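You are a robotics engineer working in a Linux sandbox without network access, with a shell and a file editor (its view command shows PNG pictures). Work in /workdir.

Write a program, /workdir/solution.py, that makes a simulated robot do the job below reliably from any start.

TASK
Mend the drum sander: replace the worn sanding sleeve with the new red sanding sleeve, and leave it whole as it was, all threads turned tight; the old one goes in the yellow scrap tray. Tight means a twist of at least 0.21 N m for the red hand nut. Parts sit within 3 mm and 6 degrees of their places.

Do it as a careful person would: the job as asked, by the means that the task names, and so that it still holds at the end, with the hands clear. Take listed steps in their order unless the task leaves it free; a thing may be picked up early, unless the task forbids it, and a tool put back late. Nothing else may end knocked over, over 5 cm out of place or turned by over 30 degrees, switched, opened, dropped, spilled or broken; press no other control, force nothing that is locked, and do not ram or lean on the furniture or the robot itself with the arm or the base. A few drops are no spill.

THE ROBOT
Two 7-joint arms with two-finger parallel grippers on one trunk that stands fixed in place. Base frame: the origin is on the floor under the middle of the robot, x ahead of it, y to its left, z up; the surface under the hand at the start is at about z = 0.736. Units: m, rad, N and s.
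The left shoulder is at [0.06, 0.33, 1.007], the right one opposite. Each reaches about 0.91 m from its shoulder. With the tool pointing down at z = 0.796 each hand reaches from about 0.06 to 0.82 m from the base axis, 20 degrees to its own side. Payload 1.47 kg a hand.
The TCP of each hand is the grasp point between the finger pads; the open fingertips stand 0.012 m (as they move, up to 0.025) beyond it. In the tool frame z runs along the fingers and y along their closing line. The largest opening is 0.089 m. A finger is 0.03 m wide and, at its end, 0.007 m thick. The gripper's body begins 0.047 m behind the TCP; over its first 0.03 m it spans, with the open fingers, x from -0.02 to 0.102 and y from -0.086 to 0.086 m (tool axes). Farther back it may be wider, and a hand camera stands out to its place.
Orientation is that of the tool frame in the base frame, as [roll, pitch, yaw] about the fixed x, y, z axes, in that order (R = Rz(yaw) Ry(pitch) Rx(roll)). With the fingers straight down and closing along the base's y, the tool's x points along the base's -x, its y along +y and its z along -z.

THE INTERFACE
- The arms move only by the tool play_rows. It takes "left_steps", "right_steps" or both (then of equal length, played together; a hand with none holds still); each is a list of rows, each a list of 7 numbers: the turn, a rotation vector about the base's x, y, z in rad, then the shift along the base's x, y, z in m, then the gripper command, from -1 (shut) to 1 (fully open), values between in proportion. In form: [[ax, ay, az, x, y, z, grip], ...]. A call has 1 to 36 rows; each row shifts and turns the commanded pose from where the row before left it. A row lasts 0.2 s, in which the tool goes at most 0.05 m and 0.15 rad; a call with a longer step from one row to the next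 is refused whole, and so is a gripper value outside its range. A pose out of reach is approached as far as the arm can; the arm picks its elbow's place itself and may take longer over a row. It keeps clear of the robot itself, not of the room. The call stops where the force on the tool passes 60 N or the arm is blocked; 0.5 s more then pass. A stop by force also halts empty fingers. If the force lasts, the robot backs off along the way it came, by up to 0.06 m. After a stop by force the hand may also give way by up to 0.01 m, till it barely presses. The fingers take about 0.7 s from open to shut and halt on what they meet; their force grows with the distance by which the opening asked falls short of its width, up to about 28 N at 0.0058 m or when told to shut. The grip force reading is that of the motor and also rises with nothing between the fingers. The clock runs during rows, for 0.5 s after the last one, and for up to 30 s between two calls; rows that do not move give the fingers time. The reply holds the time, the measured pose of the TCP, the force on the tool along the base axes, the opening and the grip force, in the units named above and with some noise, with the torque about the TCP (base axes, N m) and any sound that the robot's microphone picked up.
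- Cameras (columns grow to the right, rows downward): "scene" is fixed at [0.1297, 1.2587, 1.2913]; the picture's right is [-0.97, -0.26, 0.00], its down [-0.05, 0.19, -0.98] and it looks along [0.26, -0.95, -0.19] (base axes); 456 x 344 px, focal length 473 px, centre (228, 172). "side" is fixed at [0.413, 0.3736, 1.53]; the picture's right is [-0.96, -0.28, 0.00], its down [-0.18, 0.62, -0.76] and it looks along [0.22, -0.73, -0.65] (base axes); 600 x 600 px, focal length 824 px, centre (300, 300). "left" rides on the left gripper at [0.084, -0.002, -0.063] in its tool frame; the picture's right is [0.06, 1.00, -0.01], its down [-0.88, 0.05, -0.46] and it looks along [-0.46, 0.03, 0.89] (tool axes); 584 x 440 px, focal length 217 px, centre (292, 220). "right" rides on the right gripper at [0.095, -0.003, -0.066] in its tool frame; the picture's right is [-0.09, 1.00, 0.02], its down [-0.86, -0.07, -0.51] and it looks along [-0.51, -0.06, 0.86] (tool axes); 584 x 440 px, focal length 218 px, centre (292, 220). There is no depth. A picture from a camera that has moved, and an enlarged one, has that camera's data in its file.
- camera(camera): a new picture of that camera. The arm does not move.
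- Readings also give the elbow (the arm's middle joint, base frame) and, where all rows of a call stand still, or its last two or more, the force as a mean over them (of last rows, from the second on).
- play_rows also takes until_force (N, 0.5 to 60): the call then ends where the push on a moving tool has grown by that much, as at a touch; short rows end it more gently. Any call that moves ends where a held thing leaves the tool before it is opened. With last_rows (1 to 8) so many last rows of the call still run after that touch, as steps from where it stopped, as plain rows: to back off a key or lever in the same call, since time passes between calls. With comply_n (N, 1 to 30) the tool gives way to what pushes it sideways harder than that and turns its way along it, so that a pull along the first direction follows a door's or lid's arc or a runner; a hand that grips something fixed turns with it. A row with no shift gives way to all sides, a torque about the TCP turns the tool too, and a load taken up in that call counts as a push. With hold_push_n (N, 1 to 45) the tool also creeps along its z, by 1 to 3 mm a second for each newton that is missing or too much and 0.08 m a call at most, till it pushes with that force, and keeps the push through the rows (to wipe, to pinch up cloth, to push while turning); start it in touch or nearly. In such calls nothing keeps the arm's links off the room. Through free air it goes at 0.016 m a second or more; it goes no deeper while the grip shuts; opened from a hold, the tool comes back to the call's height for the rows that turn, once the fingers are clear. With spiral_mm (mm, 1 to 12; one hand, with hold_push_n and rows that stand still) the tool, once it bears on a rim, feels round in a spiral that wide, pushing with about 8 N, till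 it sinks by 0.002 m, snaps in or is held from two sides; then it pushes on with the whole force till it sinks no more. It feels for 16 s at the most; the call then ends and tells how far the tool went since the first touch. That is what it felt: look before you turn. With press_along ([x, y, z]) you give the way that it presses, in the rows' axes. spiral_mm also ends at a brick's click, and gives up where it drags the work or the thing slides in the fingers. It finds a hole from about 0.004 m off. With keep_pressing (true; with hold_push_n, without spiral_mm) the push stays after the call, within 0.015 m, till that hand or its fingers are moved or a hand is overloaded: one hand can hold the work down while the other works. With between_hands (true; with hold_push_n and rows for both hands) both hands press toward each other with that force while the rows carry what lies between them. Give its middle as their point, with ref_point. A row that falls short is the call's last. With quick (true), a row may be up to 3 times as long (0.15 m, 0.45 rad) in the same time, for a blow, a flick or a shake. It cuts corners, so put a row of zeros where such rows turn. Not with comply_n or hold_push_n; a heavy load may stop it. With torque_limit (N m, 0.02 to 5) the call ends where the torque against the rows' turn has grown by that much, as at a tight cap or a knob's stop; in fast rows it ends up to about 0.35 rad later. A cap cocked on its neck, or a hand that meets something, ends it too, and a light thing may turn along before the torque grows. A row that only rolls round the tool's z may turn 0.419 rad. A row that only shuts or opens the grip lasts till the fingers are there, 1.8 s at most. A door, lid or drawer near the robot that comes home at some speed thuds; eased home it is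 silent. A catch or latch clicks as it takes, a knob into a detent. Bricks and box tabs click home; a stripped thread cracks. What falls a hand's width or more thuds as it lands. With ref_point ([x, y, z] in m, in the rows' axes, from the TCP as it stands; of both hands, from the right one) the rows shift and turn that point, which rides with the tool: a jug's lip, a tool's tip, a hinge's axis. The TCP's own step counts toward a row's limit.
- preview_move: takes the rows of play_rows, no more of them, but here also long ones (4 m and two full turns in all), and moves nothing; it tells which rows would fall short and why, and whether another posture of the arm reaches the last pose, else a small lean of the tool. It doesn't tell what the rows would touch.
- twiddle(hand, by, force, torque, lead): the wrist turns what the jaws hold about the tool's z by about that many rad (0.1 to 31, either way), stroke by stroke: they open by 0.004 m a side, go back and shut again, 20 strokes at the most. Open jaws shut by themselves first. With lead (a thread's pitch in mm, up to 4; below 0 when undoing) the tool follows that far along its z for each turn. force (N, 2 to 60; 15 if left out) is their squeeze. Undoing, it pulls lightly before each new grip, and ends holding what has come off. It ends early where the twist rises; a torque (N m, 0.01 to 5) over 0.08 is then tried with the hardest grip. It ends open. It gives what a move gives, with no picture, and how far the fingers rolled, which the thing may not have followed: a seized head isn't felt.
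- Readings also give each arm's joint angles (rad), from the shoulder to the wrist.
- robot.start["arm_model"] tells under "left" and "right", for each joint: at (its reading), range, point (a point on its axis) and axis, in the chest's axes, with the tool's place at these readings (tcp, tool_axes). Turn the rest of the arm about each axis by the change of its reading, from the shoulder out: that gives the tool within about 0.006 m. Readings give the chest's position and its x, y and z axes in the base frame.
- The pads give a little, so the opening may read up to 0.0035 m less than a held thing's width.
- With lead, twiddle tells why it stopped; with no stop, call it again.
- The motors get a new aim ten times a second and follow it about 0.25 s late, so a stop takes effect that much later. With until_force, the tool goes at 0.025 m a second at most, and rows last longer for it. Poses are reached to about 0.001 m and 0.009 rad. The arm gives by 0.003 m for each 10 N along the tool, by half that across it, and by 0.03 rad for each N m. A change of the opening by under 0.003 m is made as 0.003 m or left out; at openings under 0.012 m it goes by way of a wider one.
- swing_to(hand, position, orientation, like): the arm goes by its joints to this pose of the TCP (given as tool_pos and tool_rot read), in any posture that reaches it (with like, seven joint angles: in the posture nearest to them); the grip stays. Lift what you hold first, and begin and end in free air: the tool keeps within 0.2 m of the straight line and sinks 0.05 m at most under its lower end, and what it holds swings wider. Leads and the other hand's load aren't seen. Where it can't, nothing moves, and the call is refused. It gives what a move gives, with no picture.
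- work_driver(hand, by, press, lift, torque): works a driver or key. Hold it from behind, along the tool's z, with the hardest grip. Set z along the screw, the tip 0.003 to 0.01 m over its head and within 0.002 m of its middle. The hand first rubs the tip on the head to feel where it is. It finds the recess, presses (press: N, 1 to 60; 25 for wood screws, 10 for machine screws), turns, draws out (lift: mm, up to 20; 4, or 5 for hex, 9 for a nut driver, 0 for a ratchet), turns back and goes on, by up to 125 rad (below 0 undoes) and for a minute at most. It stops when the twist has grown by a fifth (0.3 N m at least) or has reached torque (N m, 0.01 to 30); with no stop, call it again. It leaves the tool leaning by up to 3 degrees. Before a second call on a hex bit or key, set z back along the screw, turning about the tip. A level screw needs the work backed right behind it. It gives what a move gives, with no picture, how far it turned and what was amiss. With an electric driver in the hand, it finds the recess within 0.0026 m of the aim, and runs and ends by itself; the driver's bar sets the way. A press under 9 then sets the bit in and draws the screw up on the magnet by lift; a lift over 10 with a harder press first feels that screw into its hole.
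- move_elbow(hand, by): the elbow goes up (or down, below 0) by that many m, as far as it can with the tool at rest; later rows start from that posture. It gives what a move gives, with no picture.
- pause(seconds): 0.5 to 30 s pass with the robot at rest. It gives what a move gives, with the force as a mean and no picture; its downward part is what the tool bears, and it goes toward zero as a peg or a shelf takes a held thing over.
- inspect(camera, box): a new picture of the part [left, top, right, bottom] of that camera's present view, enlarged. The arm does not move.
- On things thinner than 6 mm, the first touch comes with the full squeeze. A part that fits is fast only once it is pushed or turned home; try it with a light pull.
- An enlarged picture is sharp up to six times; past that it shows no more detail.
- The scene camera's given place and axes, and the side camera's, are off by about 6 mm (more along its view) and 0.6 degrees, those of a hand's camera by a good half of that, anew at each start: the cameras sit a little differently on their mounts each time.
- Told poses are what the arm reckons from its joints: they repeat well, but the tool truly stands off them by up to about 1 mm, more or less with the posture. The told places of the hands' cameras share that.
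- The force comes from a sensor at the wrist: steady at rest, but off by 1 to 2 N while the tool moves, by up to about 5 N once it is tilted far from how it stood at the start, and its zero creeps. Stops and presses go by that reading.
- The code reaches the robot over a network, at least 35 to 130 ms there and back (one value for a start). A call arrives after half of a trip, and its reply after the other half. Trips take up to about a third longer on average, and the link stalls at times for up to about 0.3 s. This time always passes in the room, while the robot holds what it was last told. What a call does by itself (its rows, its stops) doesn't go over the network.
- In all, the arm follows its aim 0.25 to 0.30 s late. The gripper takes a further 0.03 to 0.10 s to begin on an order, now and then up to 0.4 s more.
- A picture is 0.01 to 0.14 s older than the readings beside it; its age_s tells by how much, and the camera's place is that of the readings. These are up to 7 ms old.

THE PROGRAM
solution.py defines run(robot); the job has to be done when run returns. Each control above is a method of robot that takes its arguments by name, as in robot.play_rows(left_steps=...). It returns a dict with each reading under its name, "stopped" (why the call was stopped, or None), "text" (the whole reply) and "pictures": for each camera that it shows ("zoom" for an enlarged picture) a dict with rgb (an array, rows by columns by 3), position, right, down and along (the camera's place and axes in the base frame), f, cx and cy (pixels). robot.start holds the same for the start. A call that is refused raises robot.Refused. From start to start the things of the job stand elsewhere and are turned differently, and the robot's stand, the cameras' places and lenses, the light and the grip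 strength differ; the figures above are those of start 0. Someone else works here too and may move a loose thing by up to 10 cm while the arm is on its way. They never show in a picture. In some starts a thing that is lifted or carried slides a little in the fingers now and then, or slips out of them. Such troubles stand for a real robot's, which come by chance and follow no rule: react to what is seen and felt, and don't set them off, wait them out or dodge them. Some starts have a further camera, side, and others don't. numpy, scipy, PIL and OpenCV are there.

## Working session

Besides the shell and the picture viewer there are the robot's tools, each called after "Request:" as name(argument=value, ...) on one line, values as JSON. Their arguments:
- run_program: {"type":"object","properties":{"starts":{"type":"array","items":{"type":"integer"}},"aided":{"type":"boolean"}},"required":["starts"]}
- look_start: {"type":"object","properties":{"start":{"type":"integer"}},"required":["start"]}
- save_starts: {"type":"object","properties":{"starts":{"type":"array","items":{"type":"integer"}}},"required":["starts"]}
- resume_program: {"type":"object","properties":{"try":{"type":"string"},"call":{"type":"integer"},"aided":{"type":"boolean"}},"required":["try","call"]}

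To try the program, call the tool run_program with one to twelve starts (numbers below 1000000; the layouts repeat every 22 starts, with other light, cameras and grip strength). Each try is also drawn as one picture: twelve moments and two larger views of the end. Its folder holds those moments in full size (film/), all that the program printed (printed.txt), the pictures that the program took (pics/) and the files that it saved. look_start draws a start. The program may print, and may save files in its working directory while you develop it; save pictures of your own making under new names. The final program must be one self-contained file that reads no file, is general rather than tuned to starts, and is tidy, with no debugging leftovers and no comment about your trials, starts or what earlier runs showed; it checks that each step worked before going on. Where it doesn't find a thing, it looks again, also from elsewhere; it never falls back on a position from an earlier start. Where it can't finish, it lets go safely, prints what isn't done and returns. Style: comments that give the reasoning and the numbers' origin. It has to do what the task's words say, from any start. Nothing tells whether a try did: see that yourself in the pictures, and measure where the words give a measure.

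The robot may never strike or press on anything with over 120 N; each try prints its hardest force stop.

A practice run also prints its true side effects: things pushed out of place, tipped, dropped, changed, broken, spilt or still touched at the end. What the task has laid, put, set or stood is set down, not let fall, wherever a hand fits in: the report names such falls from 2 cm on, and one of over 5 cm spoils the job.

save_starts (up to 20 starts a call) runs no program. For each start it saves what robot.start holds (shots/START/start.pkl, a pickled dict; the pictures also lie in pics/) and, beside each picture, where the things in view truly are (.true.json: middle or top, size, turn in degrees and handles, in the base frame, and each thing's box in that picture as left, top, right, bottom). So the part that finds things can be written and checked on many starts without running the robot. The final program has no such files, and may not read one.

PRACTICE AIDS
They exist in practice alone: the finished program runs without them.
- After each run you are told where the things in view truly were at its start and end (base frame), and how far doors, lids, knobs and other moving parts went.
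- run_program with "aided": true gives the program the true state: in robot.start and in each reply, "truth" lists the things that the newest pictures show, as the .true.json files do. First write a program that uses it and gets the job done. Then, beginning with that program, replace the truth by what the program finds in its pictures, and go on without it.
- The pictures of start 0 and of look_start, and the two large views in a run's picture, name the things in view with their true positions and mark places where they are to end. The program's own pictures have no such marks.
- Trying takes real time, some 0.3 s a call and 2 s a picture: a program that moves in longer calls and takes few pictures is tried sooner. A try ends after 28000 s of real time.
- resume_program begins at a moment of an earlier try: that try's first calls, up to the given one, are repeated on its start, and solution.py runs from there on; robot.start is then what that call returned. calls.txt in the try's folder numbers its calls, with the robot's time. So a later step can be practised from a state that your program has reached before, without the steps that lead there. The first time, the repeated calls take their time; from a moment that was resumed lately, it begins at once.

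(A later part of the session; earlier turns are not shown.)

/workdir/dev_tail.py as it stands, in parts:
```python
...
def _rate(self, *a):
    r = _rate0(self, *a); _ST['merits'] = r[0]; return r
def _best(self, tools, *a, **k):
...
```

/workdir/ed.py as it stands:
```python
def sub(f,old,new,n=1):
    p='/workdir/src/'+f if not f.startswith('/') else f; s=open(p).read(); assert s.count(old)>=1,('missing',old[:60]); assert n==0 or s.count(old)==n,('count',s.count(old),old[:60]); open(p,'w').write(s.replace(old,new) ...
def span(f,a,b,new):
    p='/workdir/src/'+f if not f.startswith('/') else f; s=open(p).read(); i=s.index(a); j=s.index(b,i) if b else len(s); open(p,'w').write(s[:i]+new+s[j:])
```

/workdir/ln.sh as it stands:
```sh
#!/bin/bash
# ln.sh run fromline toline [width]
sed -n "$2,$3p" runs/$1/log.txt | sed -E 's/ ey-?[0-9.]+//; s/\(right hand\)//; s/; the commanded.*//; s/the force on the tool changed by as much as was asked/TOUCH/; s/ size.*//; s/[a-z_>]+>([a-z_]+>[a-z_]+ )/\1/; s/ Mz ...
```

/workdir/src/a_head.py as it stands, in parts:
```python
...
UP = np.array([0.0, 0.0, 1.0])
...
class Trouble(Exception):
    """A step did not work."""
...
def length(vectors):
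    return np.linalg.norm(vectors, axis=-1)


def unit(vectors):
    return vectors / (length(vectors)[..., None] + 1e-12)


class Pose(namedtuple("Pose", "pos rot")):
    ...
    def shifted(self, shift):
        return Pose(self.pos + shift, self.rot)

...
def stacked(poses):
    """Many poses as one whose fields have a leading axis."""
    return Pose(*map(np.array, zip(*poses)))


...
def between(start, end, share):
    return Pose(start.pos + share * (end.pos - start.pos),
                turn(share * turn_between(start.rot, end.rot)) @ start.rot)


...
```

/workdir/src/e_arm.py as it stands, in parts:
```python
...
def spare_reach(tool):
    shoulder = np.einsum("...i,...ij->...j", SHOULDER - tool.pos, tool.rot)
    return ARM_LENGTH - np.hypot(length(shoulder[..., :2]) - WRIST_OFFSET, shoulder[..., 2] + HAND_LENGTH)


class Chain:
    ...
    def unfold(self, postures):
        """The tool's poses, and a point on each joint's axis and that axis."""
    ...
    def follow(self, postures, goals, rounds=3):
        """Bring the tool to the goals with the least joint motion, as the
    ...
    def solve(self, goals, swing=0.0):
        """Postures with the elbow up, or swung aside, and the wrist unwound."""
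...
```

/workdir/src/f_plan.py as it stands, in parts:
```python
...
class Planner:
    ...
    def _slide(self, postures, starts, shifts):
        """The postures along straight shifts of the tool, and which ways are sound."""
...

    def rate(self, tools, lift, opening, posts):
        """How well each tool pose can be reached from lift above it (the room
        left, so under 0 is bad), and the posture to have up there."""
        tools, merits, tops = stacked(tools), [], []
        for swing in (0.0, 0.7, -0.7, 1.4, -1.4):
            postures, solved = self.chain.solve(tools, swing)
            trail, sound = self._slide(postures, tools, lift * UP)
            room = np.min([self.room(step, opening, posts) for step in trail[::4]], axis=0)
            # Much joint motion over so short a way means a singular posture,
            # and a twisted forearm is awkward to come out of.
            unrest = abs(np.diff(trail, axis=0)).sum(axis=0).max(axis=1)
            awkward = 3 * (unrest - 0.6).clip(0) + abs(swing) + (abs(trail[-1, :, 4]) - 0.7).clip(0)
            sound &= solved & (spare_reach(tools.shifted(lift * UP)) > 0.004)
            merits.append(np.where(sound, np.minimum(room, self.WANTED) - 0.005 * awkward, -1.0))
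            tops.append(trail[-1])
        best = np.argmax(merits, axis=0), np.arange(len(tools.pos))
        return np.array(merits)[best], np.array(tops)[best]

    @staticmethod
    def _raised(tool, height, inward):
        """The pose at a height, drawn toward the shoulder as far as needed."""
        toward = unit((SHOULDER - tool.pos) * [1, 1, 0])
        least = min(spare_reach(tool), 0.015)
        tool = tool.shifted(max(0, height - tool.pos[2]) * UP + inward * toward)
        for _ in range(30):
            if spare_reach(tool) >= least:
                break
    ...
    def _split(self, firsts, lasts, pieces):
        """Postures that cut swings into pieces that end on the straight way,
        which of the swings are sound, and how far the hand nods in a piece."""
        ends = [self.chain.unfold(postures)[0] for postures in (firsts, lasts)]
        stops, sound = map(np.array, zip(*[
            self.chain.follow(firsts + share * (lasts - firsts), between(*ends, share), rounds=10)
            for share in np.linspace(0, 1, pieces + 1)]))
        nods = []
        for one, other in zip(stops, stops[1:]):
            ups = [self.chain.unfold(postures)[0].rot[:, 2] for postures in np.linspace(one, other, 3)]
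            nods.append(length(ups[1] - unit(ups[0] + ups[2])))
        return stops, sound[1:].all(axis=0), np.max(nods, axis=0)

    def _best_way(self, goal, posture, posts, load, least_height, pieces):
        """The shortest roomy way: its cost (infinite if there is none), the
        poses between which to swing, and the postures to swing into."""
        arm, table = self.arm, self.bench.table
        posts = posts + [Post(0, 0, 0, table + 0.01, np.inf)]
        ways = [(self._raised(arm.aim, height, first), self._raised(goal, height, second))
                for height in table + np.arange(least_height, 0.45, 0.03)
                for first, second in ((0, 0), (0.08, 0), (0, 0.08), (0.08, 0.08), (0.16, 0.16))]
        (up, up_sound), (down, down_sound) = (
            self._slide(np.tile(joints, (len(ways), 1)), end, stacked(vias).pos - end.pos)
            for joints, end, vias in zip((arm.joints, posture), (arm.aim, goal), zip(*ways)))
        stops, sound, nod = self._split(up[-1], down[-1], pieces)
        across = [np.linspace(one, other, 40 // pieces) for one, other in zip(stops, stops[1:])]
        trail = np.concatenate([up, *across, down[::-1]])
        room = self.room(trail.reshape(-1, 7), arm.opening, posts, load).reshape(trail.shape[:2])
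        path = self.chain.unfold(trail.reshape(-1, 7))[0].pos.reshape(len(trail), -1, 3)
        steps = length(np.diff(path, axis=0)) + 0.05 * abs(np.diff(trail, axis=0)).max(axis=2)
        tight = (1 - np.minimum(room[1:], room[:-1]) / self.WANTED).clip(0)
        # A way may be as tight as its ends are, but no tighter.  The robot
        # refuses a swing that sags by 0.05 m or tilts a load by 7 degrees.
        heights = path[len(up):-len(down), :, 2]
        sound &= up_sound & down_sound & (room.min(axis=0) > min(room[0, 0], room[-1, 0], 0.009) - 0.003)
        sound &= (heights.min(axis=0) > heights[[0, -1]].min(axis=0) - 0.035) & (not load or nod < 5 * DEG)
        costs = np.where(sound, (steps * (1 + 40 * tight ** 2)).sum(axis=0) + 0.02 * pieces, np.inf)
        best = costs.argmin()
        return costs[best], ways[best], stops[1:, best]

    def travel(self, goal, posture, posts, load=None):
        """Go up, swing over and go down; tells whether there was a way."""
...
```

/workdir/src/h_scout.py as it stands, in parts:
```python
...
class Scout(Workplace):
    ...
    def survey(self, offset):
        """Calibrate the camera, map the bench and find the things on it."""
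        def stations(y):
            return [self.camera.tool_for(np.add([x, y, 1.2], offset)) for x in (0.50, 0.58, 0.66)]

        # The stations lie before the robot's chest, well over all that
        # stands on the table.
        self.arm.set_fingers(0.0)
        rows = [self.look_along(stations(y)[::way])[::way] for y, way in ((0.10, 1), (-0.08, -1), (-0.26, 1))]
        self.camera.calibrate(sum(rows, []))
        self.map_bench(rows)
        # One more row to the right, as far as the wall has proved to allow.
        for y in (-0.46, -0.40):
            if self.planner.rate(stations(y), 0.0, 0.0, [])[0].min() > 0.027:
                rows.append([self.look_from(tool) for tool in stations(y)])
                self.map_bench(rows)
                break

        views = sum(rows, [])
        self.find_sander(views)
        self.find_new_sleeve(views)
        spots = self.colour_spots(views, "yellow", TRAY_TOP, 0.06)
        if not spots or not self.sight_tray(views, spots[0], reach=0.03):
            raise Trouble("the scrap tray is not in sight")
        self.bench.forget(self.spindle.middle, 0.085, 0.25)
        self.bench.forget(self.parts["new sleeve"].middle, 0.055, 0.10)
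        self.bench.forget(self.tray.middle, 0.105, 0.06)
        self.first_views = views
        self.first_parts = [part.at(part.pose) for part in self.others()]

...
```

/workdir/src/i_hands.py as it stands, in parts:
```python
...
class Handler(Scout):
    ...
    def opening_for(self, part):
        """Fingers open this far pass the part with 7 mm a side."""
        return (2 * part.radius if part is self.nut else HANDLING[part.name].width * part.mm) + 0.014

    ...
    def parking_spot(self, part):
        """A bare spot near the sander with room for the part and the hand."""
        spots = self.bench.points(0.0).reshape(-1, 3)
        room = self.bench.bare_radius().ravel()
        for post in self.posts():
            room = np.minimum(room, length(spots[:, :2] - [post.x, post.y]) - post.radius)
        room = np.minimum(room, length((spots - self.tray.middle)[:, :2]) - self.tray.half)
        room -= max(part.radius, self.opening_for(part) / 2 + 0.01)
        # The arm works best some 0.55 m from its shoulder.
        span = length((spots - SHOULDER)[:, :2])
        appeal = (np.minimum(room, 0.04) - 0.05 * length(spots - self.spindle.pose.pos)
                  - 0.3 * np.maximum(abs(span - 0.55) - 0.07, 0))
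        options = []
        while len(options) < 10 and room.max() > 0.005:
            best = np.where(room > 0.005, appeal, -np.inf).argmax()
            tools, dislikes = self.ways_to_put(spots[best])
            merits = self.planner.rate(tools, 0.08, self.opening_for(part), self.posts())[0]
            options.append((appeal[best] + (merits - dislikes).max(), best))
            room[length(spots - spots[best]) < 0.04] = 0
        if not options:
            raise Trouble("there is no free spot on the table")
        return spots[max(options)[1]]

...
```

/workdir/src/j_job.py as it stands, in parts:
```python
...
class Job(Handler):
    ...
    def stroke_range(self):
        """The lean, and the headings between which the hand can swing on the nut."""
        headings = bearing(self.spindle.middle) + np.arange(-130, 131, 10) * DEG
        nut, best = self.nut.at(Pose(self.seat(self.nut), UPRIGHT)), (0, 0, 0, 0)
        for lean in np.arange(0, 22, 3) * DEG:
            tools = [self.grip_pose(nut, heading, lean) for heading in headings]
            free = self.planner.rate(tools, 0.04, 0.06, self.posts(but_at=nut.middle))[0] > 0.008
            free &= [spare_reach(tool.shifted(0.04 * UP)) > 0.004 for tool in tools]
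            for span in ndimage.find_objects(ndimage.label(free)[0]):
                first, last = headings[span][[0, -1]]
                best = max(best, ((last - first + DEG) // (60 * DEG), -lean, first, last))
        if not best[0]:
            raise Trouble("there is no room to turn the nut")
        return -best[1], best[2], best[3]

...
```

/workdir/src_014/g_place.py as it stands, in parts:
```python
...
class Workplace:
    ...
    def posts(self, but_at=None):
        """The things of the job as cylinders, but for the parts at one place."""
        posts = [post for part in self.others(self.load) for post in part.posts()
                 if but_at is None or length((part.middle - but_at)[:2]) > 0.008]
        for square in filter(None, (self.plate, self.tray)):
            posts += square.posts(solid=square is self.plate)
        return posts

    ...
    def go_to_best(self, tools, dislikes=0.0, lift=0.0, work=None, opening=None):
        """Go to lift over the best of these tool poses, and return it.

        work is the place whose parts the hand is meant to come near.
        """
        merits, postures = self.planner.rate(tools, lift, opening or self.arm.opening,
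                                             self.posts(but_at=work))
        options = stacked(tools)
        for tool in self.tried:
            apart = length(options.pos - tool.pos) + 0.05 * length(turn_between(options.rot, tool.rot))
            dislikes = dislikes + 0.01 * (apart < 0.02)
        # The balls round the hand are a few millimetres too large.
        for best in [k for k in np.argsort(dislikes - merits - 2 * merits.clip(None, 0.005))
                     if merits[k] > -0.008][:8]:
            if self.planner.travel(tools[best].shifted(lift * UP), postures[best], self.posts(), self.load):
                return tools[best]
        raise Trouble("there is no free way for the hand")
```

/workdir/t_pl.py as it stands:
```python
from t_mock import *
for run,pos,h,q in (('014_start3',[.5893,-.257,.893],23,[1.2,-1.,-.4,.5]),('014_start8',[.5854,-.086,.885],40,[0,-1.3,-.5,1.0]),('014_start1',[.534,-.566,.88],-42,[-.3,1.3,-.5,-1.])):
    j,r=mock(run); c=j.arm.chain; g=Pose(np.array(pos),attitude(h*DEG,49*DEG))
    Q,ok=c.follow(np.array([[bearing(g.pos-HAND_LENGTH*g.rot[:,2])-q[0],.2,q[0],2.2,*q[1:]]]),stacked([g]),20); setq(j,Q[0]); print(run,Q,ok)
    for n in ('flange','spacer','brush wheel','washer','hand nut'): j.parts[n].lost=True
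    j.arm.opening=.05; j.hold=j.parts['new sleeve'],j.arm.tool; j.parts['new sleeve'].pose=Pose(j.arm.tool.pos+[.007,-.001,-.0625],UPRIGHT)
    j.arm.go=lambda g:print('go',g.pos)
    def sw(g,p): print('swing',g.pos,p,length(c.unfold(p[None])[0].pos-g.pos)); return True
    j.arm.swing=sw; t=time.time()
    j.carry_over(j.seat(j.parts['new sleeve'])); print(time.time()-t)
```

View /workdir/pics/mont.png

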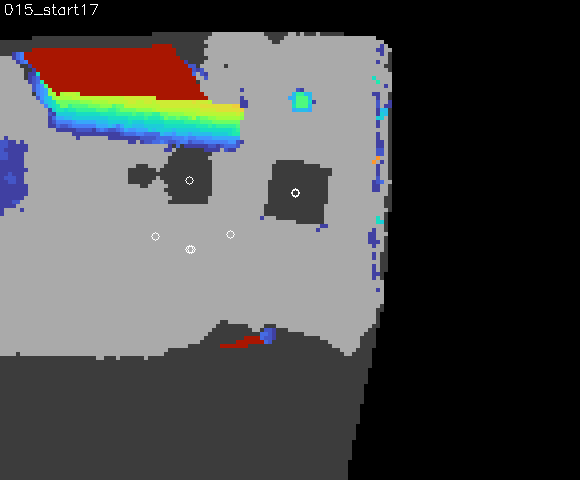

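```bash
cd /workdir && for n in $(grep -n "slipped" runs/015_start6/log.txt | head -2 | cut -d: -f1); do ./ln.sh 015_start6 $((n-4)) $((n+14)) 190 | grep -v "travel>.*w0.0\|MERIT\|back_off\|seek>set" | sed -E 's/ q \[[^]]*\]//'; done; echo; grep -n "FIT.*spacer" runs/015_start6/log.txt | grep -v examine | cut -c1-150; echo; n=$(grep -n "no free way" runs/015_start20/log.txt | head -1 | cut -d: -f1); ./ln.sh 015_start20 $((n-9)) $((n+12)) 150| sed -E 's/ F \[[^]]*\]//'; grep -c REFUSED runs/015_*/log.txt | grep -v ":0"
```

```text
 #297 t528 settle>go p [490.5 110.5 861.5] h46 l0 F [0.4 0.1 0.3] w40.0 g0
 #298 t533 come_down_on>feel until_for=4.0 p [490.2 110.1 781.6] h46 l0 F [0.6 0.2 0.1] w40.0 g0
 #299 t535 grasp>set_fingers p [490.1 110.1 781.7] h46 l0 F [0.4 0.3 0.3] w26.5 g28
 #300 t537 rise>feel until_for=10 p [490.7 109.9 822.5] h46 l0 F [0.7 0.1 0.5] w0.0 g23 stopped in row 11 : the held thing left the tool
SAY spacer: it slipped out of the fingers; trying again
 #301 t539 let_go>set_fingers p [490.5 109.8 822.5] h46 l0 F [0.5 0.2 0.4] w40.0 g0
FIT seek>examine spacer v58 m0.94 [489.8 109.4 756. ] tilt [-0.2 0.1] T0 s0.953 ERR [-1.2 0.4 -0. ] true tilt 0
FIT seek>examine spacer v58 m0.89 [488.1 109.4 757.2] tilt [11.4 0.2] T12 s0.953 ERR [-2.9 0.4 1.2] true tilt 0
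FIT seek>examine spacer v58 m0.52 [490.6 111.4 750.1] tilt [19.9 53.7] T92 s0.953 ERR [-0.4 2.4 -5.9] true tilt 0
 #316 t561 settle>go p [489.8 109.1 861.8] h76 l-0 F [ 0.6 -0.2 0.5] w40.0 g0
 #317 t566 come_down_on>feel until_for=4.0 p [489.9 109. 781.6] h76 l-0 F [0.5 0.3 0.8] w40.0 g0
 #318 t567 grasp>set_fingers p [489.9 109. 781.8] h76 l-0 F [0.5 0.1 1.3] w26.0 g28
 #319 t572 rise>feel until_for=10 p [489.4 109.6 863.7] h76 l-0 F [0.7 0.1 0.8] w0.0 g22 stopped in row 21 : the held thing left the tool
SAY spacer: it slipped out of the fingers; trying again
 #320 t573 let_go>set_fingers p [489.4 109.6 863.8] h76 l-0 F [0.8 0.1 0.9] w40.0 g0
FIT seek>examine spacer v61 m0.94 [524.6 92.5 755.9] tilt [1.1 1. ] T1 s0.953 ERR [-1.4 0.5 -0.1] true tilt 0
FIT seek>examine spacer v61 m0.92 [524.1 92.2 756.1] tilt [4.7 3.3] T6 s0.953 ERR [-1.9 0.2 0.1] true tilt 0
FIT seek>examine spacer v61 m0.40 [526.2 93.6 753. ] tilt [-49.5 -28.5] T86 s0.953 ERR [ 0.2 1.6 -3. ] true tilt 0
 #330 t589 take>set_fingers p [ 335.4 123.7 1014.4] h59 l20 F [ 0.3 -0.1 1.1] w40.0 g0

169:FIT transfer>measure_load spacer v37 m0.88 [645.4 -22.6 934.7] tilt [-1.  -0.4] T1 s0.953 ERR [-0.6  0.4 -0.3] true tilt 0 size [0.026, 0.026, 0.0
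174:FIT transfer>park>set_down>measure_load spacer v38 m0.89 [490.  109.6 835.6] tilt [-1.1 -0.6] T1 s0.953 ERR [-1.   0.6 -0.4] true tilt 0 size [0.0
180:FIT transfer>park>set_down>confirm spacer v39 m0.97 [490.5 110.6 756.4] tilt [-0. -0.] T0 s0.953 ERR [-0.5  0.6  0.4] true tilt 0 size [0.026, 0.0
303:FIT transfer>take>confirm spacer v56 m0.98 [490.3 110.2 756.1] tilt [-0. -0.] T0 s0.953 ERR [-0.7  0.2  0.1] true tilt 0 size [0.026, 0.026, 0.02]
327:FIT transfer>take>confirm spacer v59 m0.98 [489.9 109.5 755.9] tilt [-0.2  0.1] T0 s0.953 ERR [-1.1  0.5 -0.1] true tilt 0 size [0.026, 0.026, 0.0
350:FIT transfer>take>confirm spacer v62 m0.97 [524.8  92.4 755.9] tilt [0.9 1.2] T1 s0.953 ERR [-1.2  0.4 -0.1] true tilt 0 size [0.026, 0.026, 0.02]
374:FIT transfer>take>confirm spacer v65 m0.96 [519.5  96.6 755.7] tilt [-0.1  0. ] T0 s0.953 ERR [-0.5  0.6 -0.3] true tilt 0 size [0.026, 0.026, 0.0
379:FIT transfer>measure_load spacer v66 m0.90 [518.7  95.5 835. ] tilt [-0.5 -0.9] T1 s0.953 ERR [-1.3 -0.5 -1. ] true tilt 0 size [0.026, 0.026, 0.0
398:FIT transfer>take>confirm spacer v69 m0.97 [523.2 148.9 755.2] tilt [0.1 0.7] T1 s0.953 ERR [-0.8 -0.1 -0.8] true tilt 0 size [0.026, 0.026, 0.02]
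403:FIT transfer>measure_load spacer v70 m0.88 [522.6 149.1 837.1] tilt [-0.6 -0.8] T1 s0.953 ERR [-1.4  0.1 -0.9] true tilt 0 size [0.026, 0.026, 0.0
408:FIT transfer>mount>line_up>measure_load spacer v71 m0.88 [646.  -22.9 937.5] tilt [-0.8 -0.3] T1 s0.953 ERR [-1.   1.1 -0.5] true tilt 0 size [0.0
414:FIT transfer>mount>confirm spacer v72 m0.94 [646.  -22.7 851.6] tilt [0. 0.] T0 s0.953 ERR [-0.   0.3  0.6] true tilt 0 size [0.026, 0.026, 0.02]

 #280 t474 travel>go p [ 449.9 -296.5 1012.6] h-2 l49 w50.4 g8 q [-0.1 2.1 -0.5 -1.8]
 #281 t475 travel>swing dq 0.01 p [ 509.1 -294.5 1012.9] h-5 l49 w50.4 g8 q [-0.3 1.9 -0.5 -1.6]
 #282 t477 travel>swing dq 0.08 p [ 568.1 -292.8 1012.6] h-7 l49 w50.4 g7 q [-0.4 2. -0.4 -1.8]
REFUSED travel>swing it found no way there; nothing moved [0.626323064620149, -0.29036167773569516, 1.012757521940018] [ 1.8 0.3 -1.7 2.4 0.6 0. -0.1]
REFUSED travel>swing it found no way there; nothing moved [0.6051997761672101, -0.2936533917669227, 0.992757521940018] [ 1.9 0.3 -1.8 2.5 0.2 -0.1 0.3
 #283 t480 travel>swing dq 0.25 p [ 576.8 -292.4 1004.9] h-12 l49 w50.4 g7 q [-0.4 2. -0.5 -1.6]
REFUSED travel>swing it found no way there; nothing moved [0.5867671047688481, -0.2922476814883095, 0.997757521940018] [ 1.9 0.7 -1.7 2.4 1.1 0.2 -0.3
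 #284 t481 travel>swing dq 0.03 p [ 584.5 -292.5 1002.6] h-15 l49 w50.4 g8 q [-0.6 2.1 -0.5 -1.6]
REFUSED travel>swing it found no way there; nothing moved [0.5915529959555939, -0.292211732309378, 0.999007521940018] [ 1.9 0.7 -1.7 2.4 1.1 0.2 -0.2]
SAY new sleeve: there is no free way for the hand; trying again
 #285 t482 back_off>feel until_for=8 p [ 584.3 -292.5 1002.4] h-16 l49 w50.4 g8 q [-0.6 2.1 -0.5 -1.6]
FIT transfer>measure_load new sleeve v52 m0.96 [ 590.8 -294.3 963.4] tilt [-2.5 0.7] T3 s0.925 ERR [ 0.8 -0.3 -0.6] true tilt 2
 #287 t483 travel>swing dq 0.16 p [ 590.4 -292.7 998.5] h-14 l48 w50.4 g8 q [-0.6 2.1 -0.5 -1.7]
REFUSED travel>swing it found no way there; nothing moved [0.5958671935046731, -0.29330496476174894, 0.9938279997522512] [ 1.9 0.7 -1.7 2.4 1.2 0.2 -0
 #288 t484 travel>swing dq 0.02 p [ 594.3 -293.2 996.8] h-14 l48 w50.4 g8 q [-0.7 2.2 -0.5 -1.8]
REFUSED travel>swing it found no way there; nothing moved [0.5987404520869725, -0.2935647919327423, 0.9954857609080718] [ 1.8 0.7 -1.7 2.4 1.2 0.2 -0.
 #289 t486 travel>swing dq 0.01 p [ 598. -292.9 994.1] h-17 l47 w50.4 g8 q [-0.6 2.2 -0.5 -1.8]
REFUSED travel>swing it found no way there; nothing moved [0.6011064207314949, -0.29321885822322696, 0.9909529399483006] [ 1.8 0.7 -1.6 2.4 1. 0.2 -0.
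SAY new sleeve: there is no free way for the hand; trying again
 #290 t488 back_off>feel until_for=8 p [ 598.1 -293.1 994.1] h-17 l47 w50.4 g8 q [-0.6 2.2 -0.5 -1.8]
FIT transfer>measure_load new sleeve v53 m0.96 [ 603.4 -295.4 955. ] tilt [-0.9 0.5] T1 s0.925 ERR [ 0.4 -0.4 -1. ] true tilt 1
 #292 t491 travel>swing dq 0.02 p [ 567. -265.1 968.4] h-8 l48 w50.4 g7 q [-0.4 1.8 -0.4 -1.4]
runs/015_start14/log.txt:1
runs/015_start20/log.txt:9
runs/015_start21/log.txt:1
```

```bash
cd /workdir && n=$(grep -n "no free way" runs/015_start20/log.txt | head -1 | cut -d: -f1); ./ln.sh 015_start20 $((n-20)) $((n-10)) 150| sed -E 's/ F \[[^]]*\]//' | grep -v settle; grep -B1 REFUSED runs/015_start21/log.txt | sed -E 's/([0-9]\.[0-9]{3})[0-9]+/\1/g' | cut -c1-200; python3 - <<'E'
from ed import *
span('f_plan.py','    def rate(','            trail, sound = self._slide(postures, tools','''    def rate(self, tools, lift, opening, posts):
        """How well each tool pose (columns) can be reached from lift above it
        in several postures (rows): the room left, so under 0 is bad, and the
        posture to have up there."""
        tools, merits, tops = stacked(tools), [], []
        solutions = [self.chain.solve(tools, swing) for swing in (0.0, 0.7, -0.7, 1.4, -1.4)]
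        solutions.append(self.chain.follow(np.tile(self.arm.joints, (len(tools.pos), 1)), tools, rounds=25))
        for postures, solved in solutions:
''')
span('f_plan.py','            # Much joint motion','    @staticmethod','''            # Much joint motion over so short a way means a singular posture,
            # and a twisted upper arm or forearm is awkward to come out of.
            unrest = abs(np.diff(trail, axis=0)).sum(axis=0).max(axis=1)
            awkward = 3 * (unrest - 0.5).clip(0) + 0.8 * abs(postures[:, 2]) + 1.5 * (abs(trail[-1, :, 4]) - 0.5).clip(0)
            sound &= solved & (spare_reach(tools.shifted(lift * UP)) > 0.004)
            merits.append(np.where(sound, np.minimum(room, self.WANTED) - 0.005 * awkward, -1.0))
            tops.append(trail[-1])
        return np.array(merits), np.array(tops)

    def merits(self, *case):
        return self.rate(*case)[0].max(axis=0)

''')
span('f_plan.py','        stops, sound = map(np.array, zip(*[','    def _best_way','''        stops, nods, sound = [firsts], [], True
        for left in range(pieces, 0, -1):
            stop, fine = self.chain.follow(stops[-1] + (lasts - stops[-1]) / left,
                                           between(*ends, len(stops) / pieces), rounds=10)
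            ups = [self.chain.unfold(postures)[0].rot[:, 2] for postures in np.linspace(stops[-1], stop, 5)]
            nods.append(length(ups - unit(np.linspace(ups[0], ups[-1], 5))))
            stops.append(stop)
            sound = sound & fine
        return np.array(stops), sound, np.max(nods, axis=(0, 1))

''')
span('g_place.py','        # The balls round the hand are a few','        raise Trouble("there is no free','''        # The balls round the hand are a few millimetres too large.
        costs = dislikes - merits - 2 * merits.clip(None, 0.005)
        for row, best in sorted(np.argwhere(merits > -0.008), key=lambda cell: costs[tuple(cell)])[:40]:
            if self.planner.travel(tools[best].shifted(lift * UP), postures[row, best], self.posts(), self.load):
                return tools[best]
''')
sub('h_scout.py','self.planner.rate(stations(y), 0.0, 0.0, [])[0].min()','self.planner.merits(stations(y), 0.0, 0.0, []).min()')
sub('i_hands.py','self.planner.rate(tools, 0.08, self.opening_for(part), self.posts())[0]','self.planner.merits(tools, 0.08, self.opening_for(part), self.posts())')
sub('j_job.py','''self.planner.rate(tools, 0.04, 0.06, self.posts(but_at=nut.middle))[0] > 0.008
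            free &= [spare_reach(tool.shifted(0.04 * UP)) > 0.004 for tool in tools]
''','''self.planner.merits(tools, 0.04, 0.06, self.posts(but_at=nut.middle)) > 0.008
''')
sub('/workdir/dev_tail.py',"_ST['merits'] = r[0]","_ST['merits'] = r[0].max(axis=0)")
s=open('t_pl.py').read().replace("for run,pos,h,q in (","for run,pos,h,q in (('015_start20',[.45,-.2965,1.0126],-2,[-.1,2.1,-.5,-1.8]),('015_start20',[.533,-.275,.885],-2,[-.1,1.3,-.5,-1.1]),")
open('t_pl.py','w').write(s)
E
python3 t_pl.py
```

```text
 #271 t460 come_down_on>feel until_for=4.0 p [ 534.2 -274.1 805.1] h-9 l49 w65.5 g0 q [-0.6 0.3 -0.7 0.4]
 #272 t461 grasp>set_fingers p [ 534.4 -274.9 804.9] h-9 l49 w50.7 g8 q [-0.6 0.3 -0.7 0.4]
 #273 t466 rise>feel until_for=10 p [ 534.3 -274.3 887. ] h-9 l49 w50.7 g8 q [-0.8 0.7 -0.5 -0.1]
FIT transfer>measure_load new sleeve v51 m0.98 [ 541.4 -275.8 851.1] tilt [-0.2 -0.1] T0 s0.925 ERR [ 0.4 0.2 -0.9] true tilt 0
 #275 t467 travel>go p [ 534. -274.4 923.9] h-9 l49 w50.7 g7 q [-0.9 1.1 -0.5 -0.6]
REFUSED travel>swing it found no way there; nothing moved [0.6049695598779862, -0.29530301413342264, 0.9816763935587628] [ 0.1 -0.1 0. 2.5 0. -0.2 -0.
 #276 t469 travel>go p [ 455.1 -284.3 994.2] h-9 l49 w50.7 g8 q [-0.7 1.7 -0.9 -1.2]
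 #277 t470 travel>go p [ 454.9 -283.2 992.9] h-9 l49 w50.7 g8 q [-0.7 1.7 -0.9 -1.3]
 #278 t471 travel>swing dq 0.05 p [ 492.2 -286.7 992.3] h-6 l49 w50.7 g8 q [-0.4 1.7 -0.6 -1.3]
 #279 t472 travel>swing dq 0.02 p [ 531. -289.7 992.9] h-2 l49 w50.7 g8 q [-0. 1.9 -0.4 -1.6]
REFUSED travel>swing it found no way there; nothing moved [0.5674500113705829, -0.29245075047834324, 0.992757521940018] [-0.3 -0.2 0.6 2.6 0.7 -0.1 -0
  #232 t434 carry_over>go_to_best>travel>swing dq 0.15 p [ 639.2 -378.6 1001.2] h2 l49 F [-0.1  0.5  0.1] Mz -0.060 w51.2 g10 q [-0.9  1.1  0.  -1.1] ey-0.32
REFUSED carry_over>go_to_best>travel>swing it found no way there; nothing moved [0.621, -0.444, 1.001] [ 1.4  0.3 -1.6  2.4  0.5 -0.   0. ]
015_start20 [[ 0.55 -0.48 -0.06  2.57  2.11 -0.48 -1.82]] [ True]
swing [ 0.51 -0.29  1.01] [ 0.55 -0.29 -0.15  2.44  2.02 -0.38 -1.79] [0.]
swing [ 0.57 -0.29  1.  ] [ 0.54 -0.09 -0.24  2.22  2.19 -0.28 -2.04] [0.]
swing [ 0.63 -0.29  0.99] [ 1.59  0.08 -1.38  2.34  0.95 -0.1  -0.78] [0.]
swing [ 0.69 -0.29  0.98] [ 0.07  0.17 -0.01  2.23  0.   -0.11  0.  ] [0.]
go [ 0.69 -0.29  0.98]
0.47376060485839844
015_start20 [[ 0.26  0.08  0.06  2.76  0.5  -0.58 -0.19]] [ True]
go [ 0.53 -0.27  0.95]
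swing [ 0.69 -0.29  0.98] [ 0.07  0.17 -0.01  2.23  0.   -0.12  0.  ] [0.]
go [ 0.69 -0.29  0.98]
0.43889808654785156
014_start3 [[-0.88  0.29  0.83  2.55 -0.51 -0.41 -0.  ]] [ True]
go [ 0.59 -0.26  1.02]
swing [ 0.62 -0.26  1.02] [-1.72  0.36  1.75  2.36 -0.77  0.05  0.32] [0.]
swing [ 0.64 -0.27  1.02] [-1.52  0.21  1.57  2.3  -0.47  0.    0.19] [0.]
swing [ 0.67 -0.27  1.02] [-0.84  0.11  0.91  2.23 -0.15 -0.01  0.03] [0.]
swing [ 0.7  -0.28  1.02] [ 0.12  0.15 -0.04  2.13 -0.    0.01  0.01] [0.]
go [ 0.7  -0.28  0.99]
0.5304217338562012
014_start8 [[ 0.29  0.36 -0.13  2.28 -1.   -0.51  0.6 ]] [ True]
swing [ 0.59 -0.03  0.98] [ 0.58  0.14 -0.06  2.29 -0.01 -0.15  0.02] [0.]
go [0.66 0.01 0.98]
0.428356409072876
014_start1 [[-0.07  0.26 -0.13  2.51  0.81 -0.54 -0.33]] [ True]
swing [ 0.63 -0.26  0.98] [-0.11  0.02  0.24  2.42  0.01 -0.15 -0.01] [0.]
go [ 0.71 -0.25  0.98]
0.4081766605377197
```

```bash
cd /workdir && ls && wc -l src/*.py && cat build.sh
```

```text
build.sh
dev_tail.py
ed.py
lg.sh
lib0.py
ln.sh
m2.py
m3.py
mont.py
pics
rec.py
runs
shots
sm.sh
solution.py
src
src_013
src_014
start0
summ.py
t_bench.py
t_cal.py
t_dims.py
t_edge.py
t_fin.py
t_fin2.py
t_fin3.py
t_fit.py
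t_kin.py
t_m.py
t_map.py
t_mock.py
t_pl.py
t_sph.py
t_sq.py
t_sur.py
t_sw.py
t_sw2.py
t_wall.py
x1.py
  143 src/a_head.py
  177 src/b_parts.py
  334 src/c_vision.py
   93 src/d_bench.py
  222 src/e_arm.py
  151 src/f_plan.py
  110 src/g_place.py
  179 src/h_scout.py
  307 src/i_hands.py
  267 src/j_job.py
 1983 total
#!/bin/bash
cd /workdir; if [ "$1" = final ]; then cat src/*.py > solution.py; else cat src/*.py dev_tail.py $1 > solution.py; fi; python3 -c "import solution" && wc -l solution.py
```

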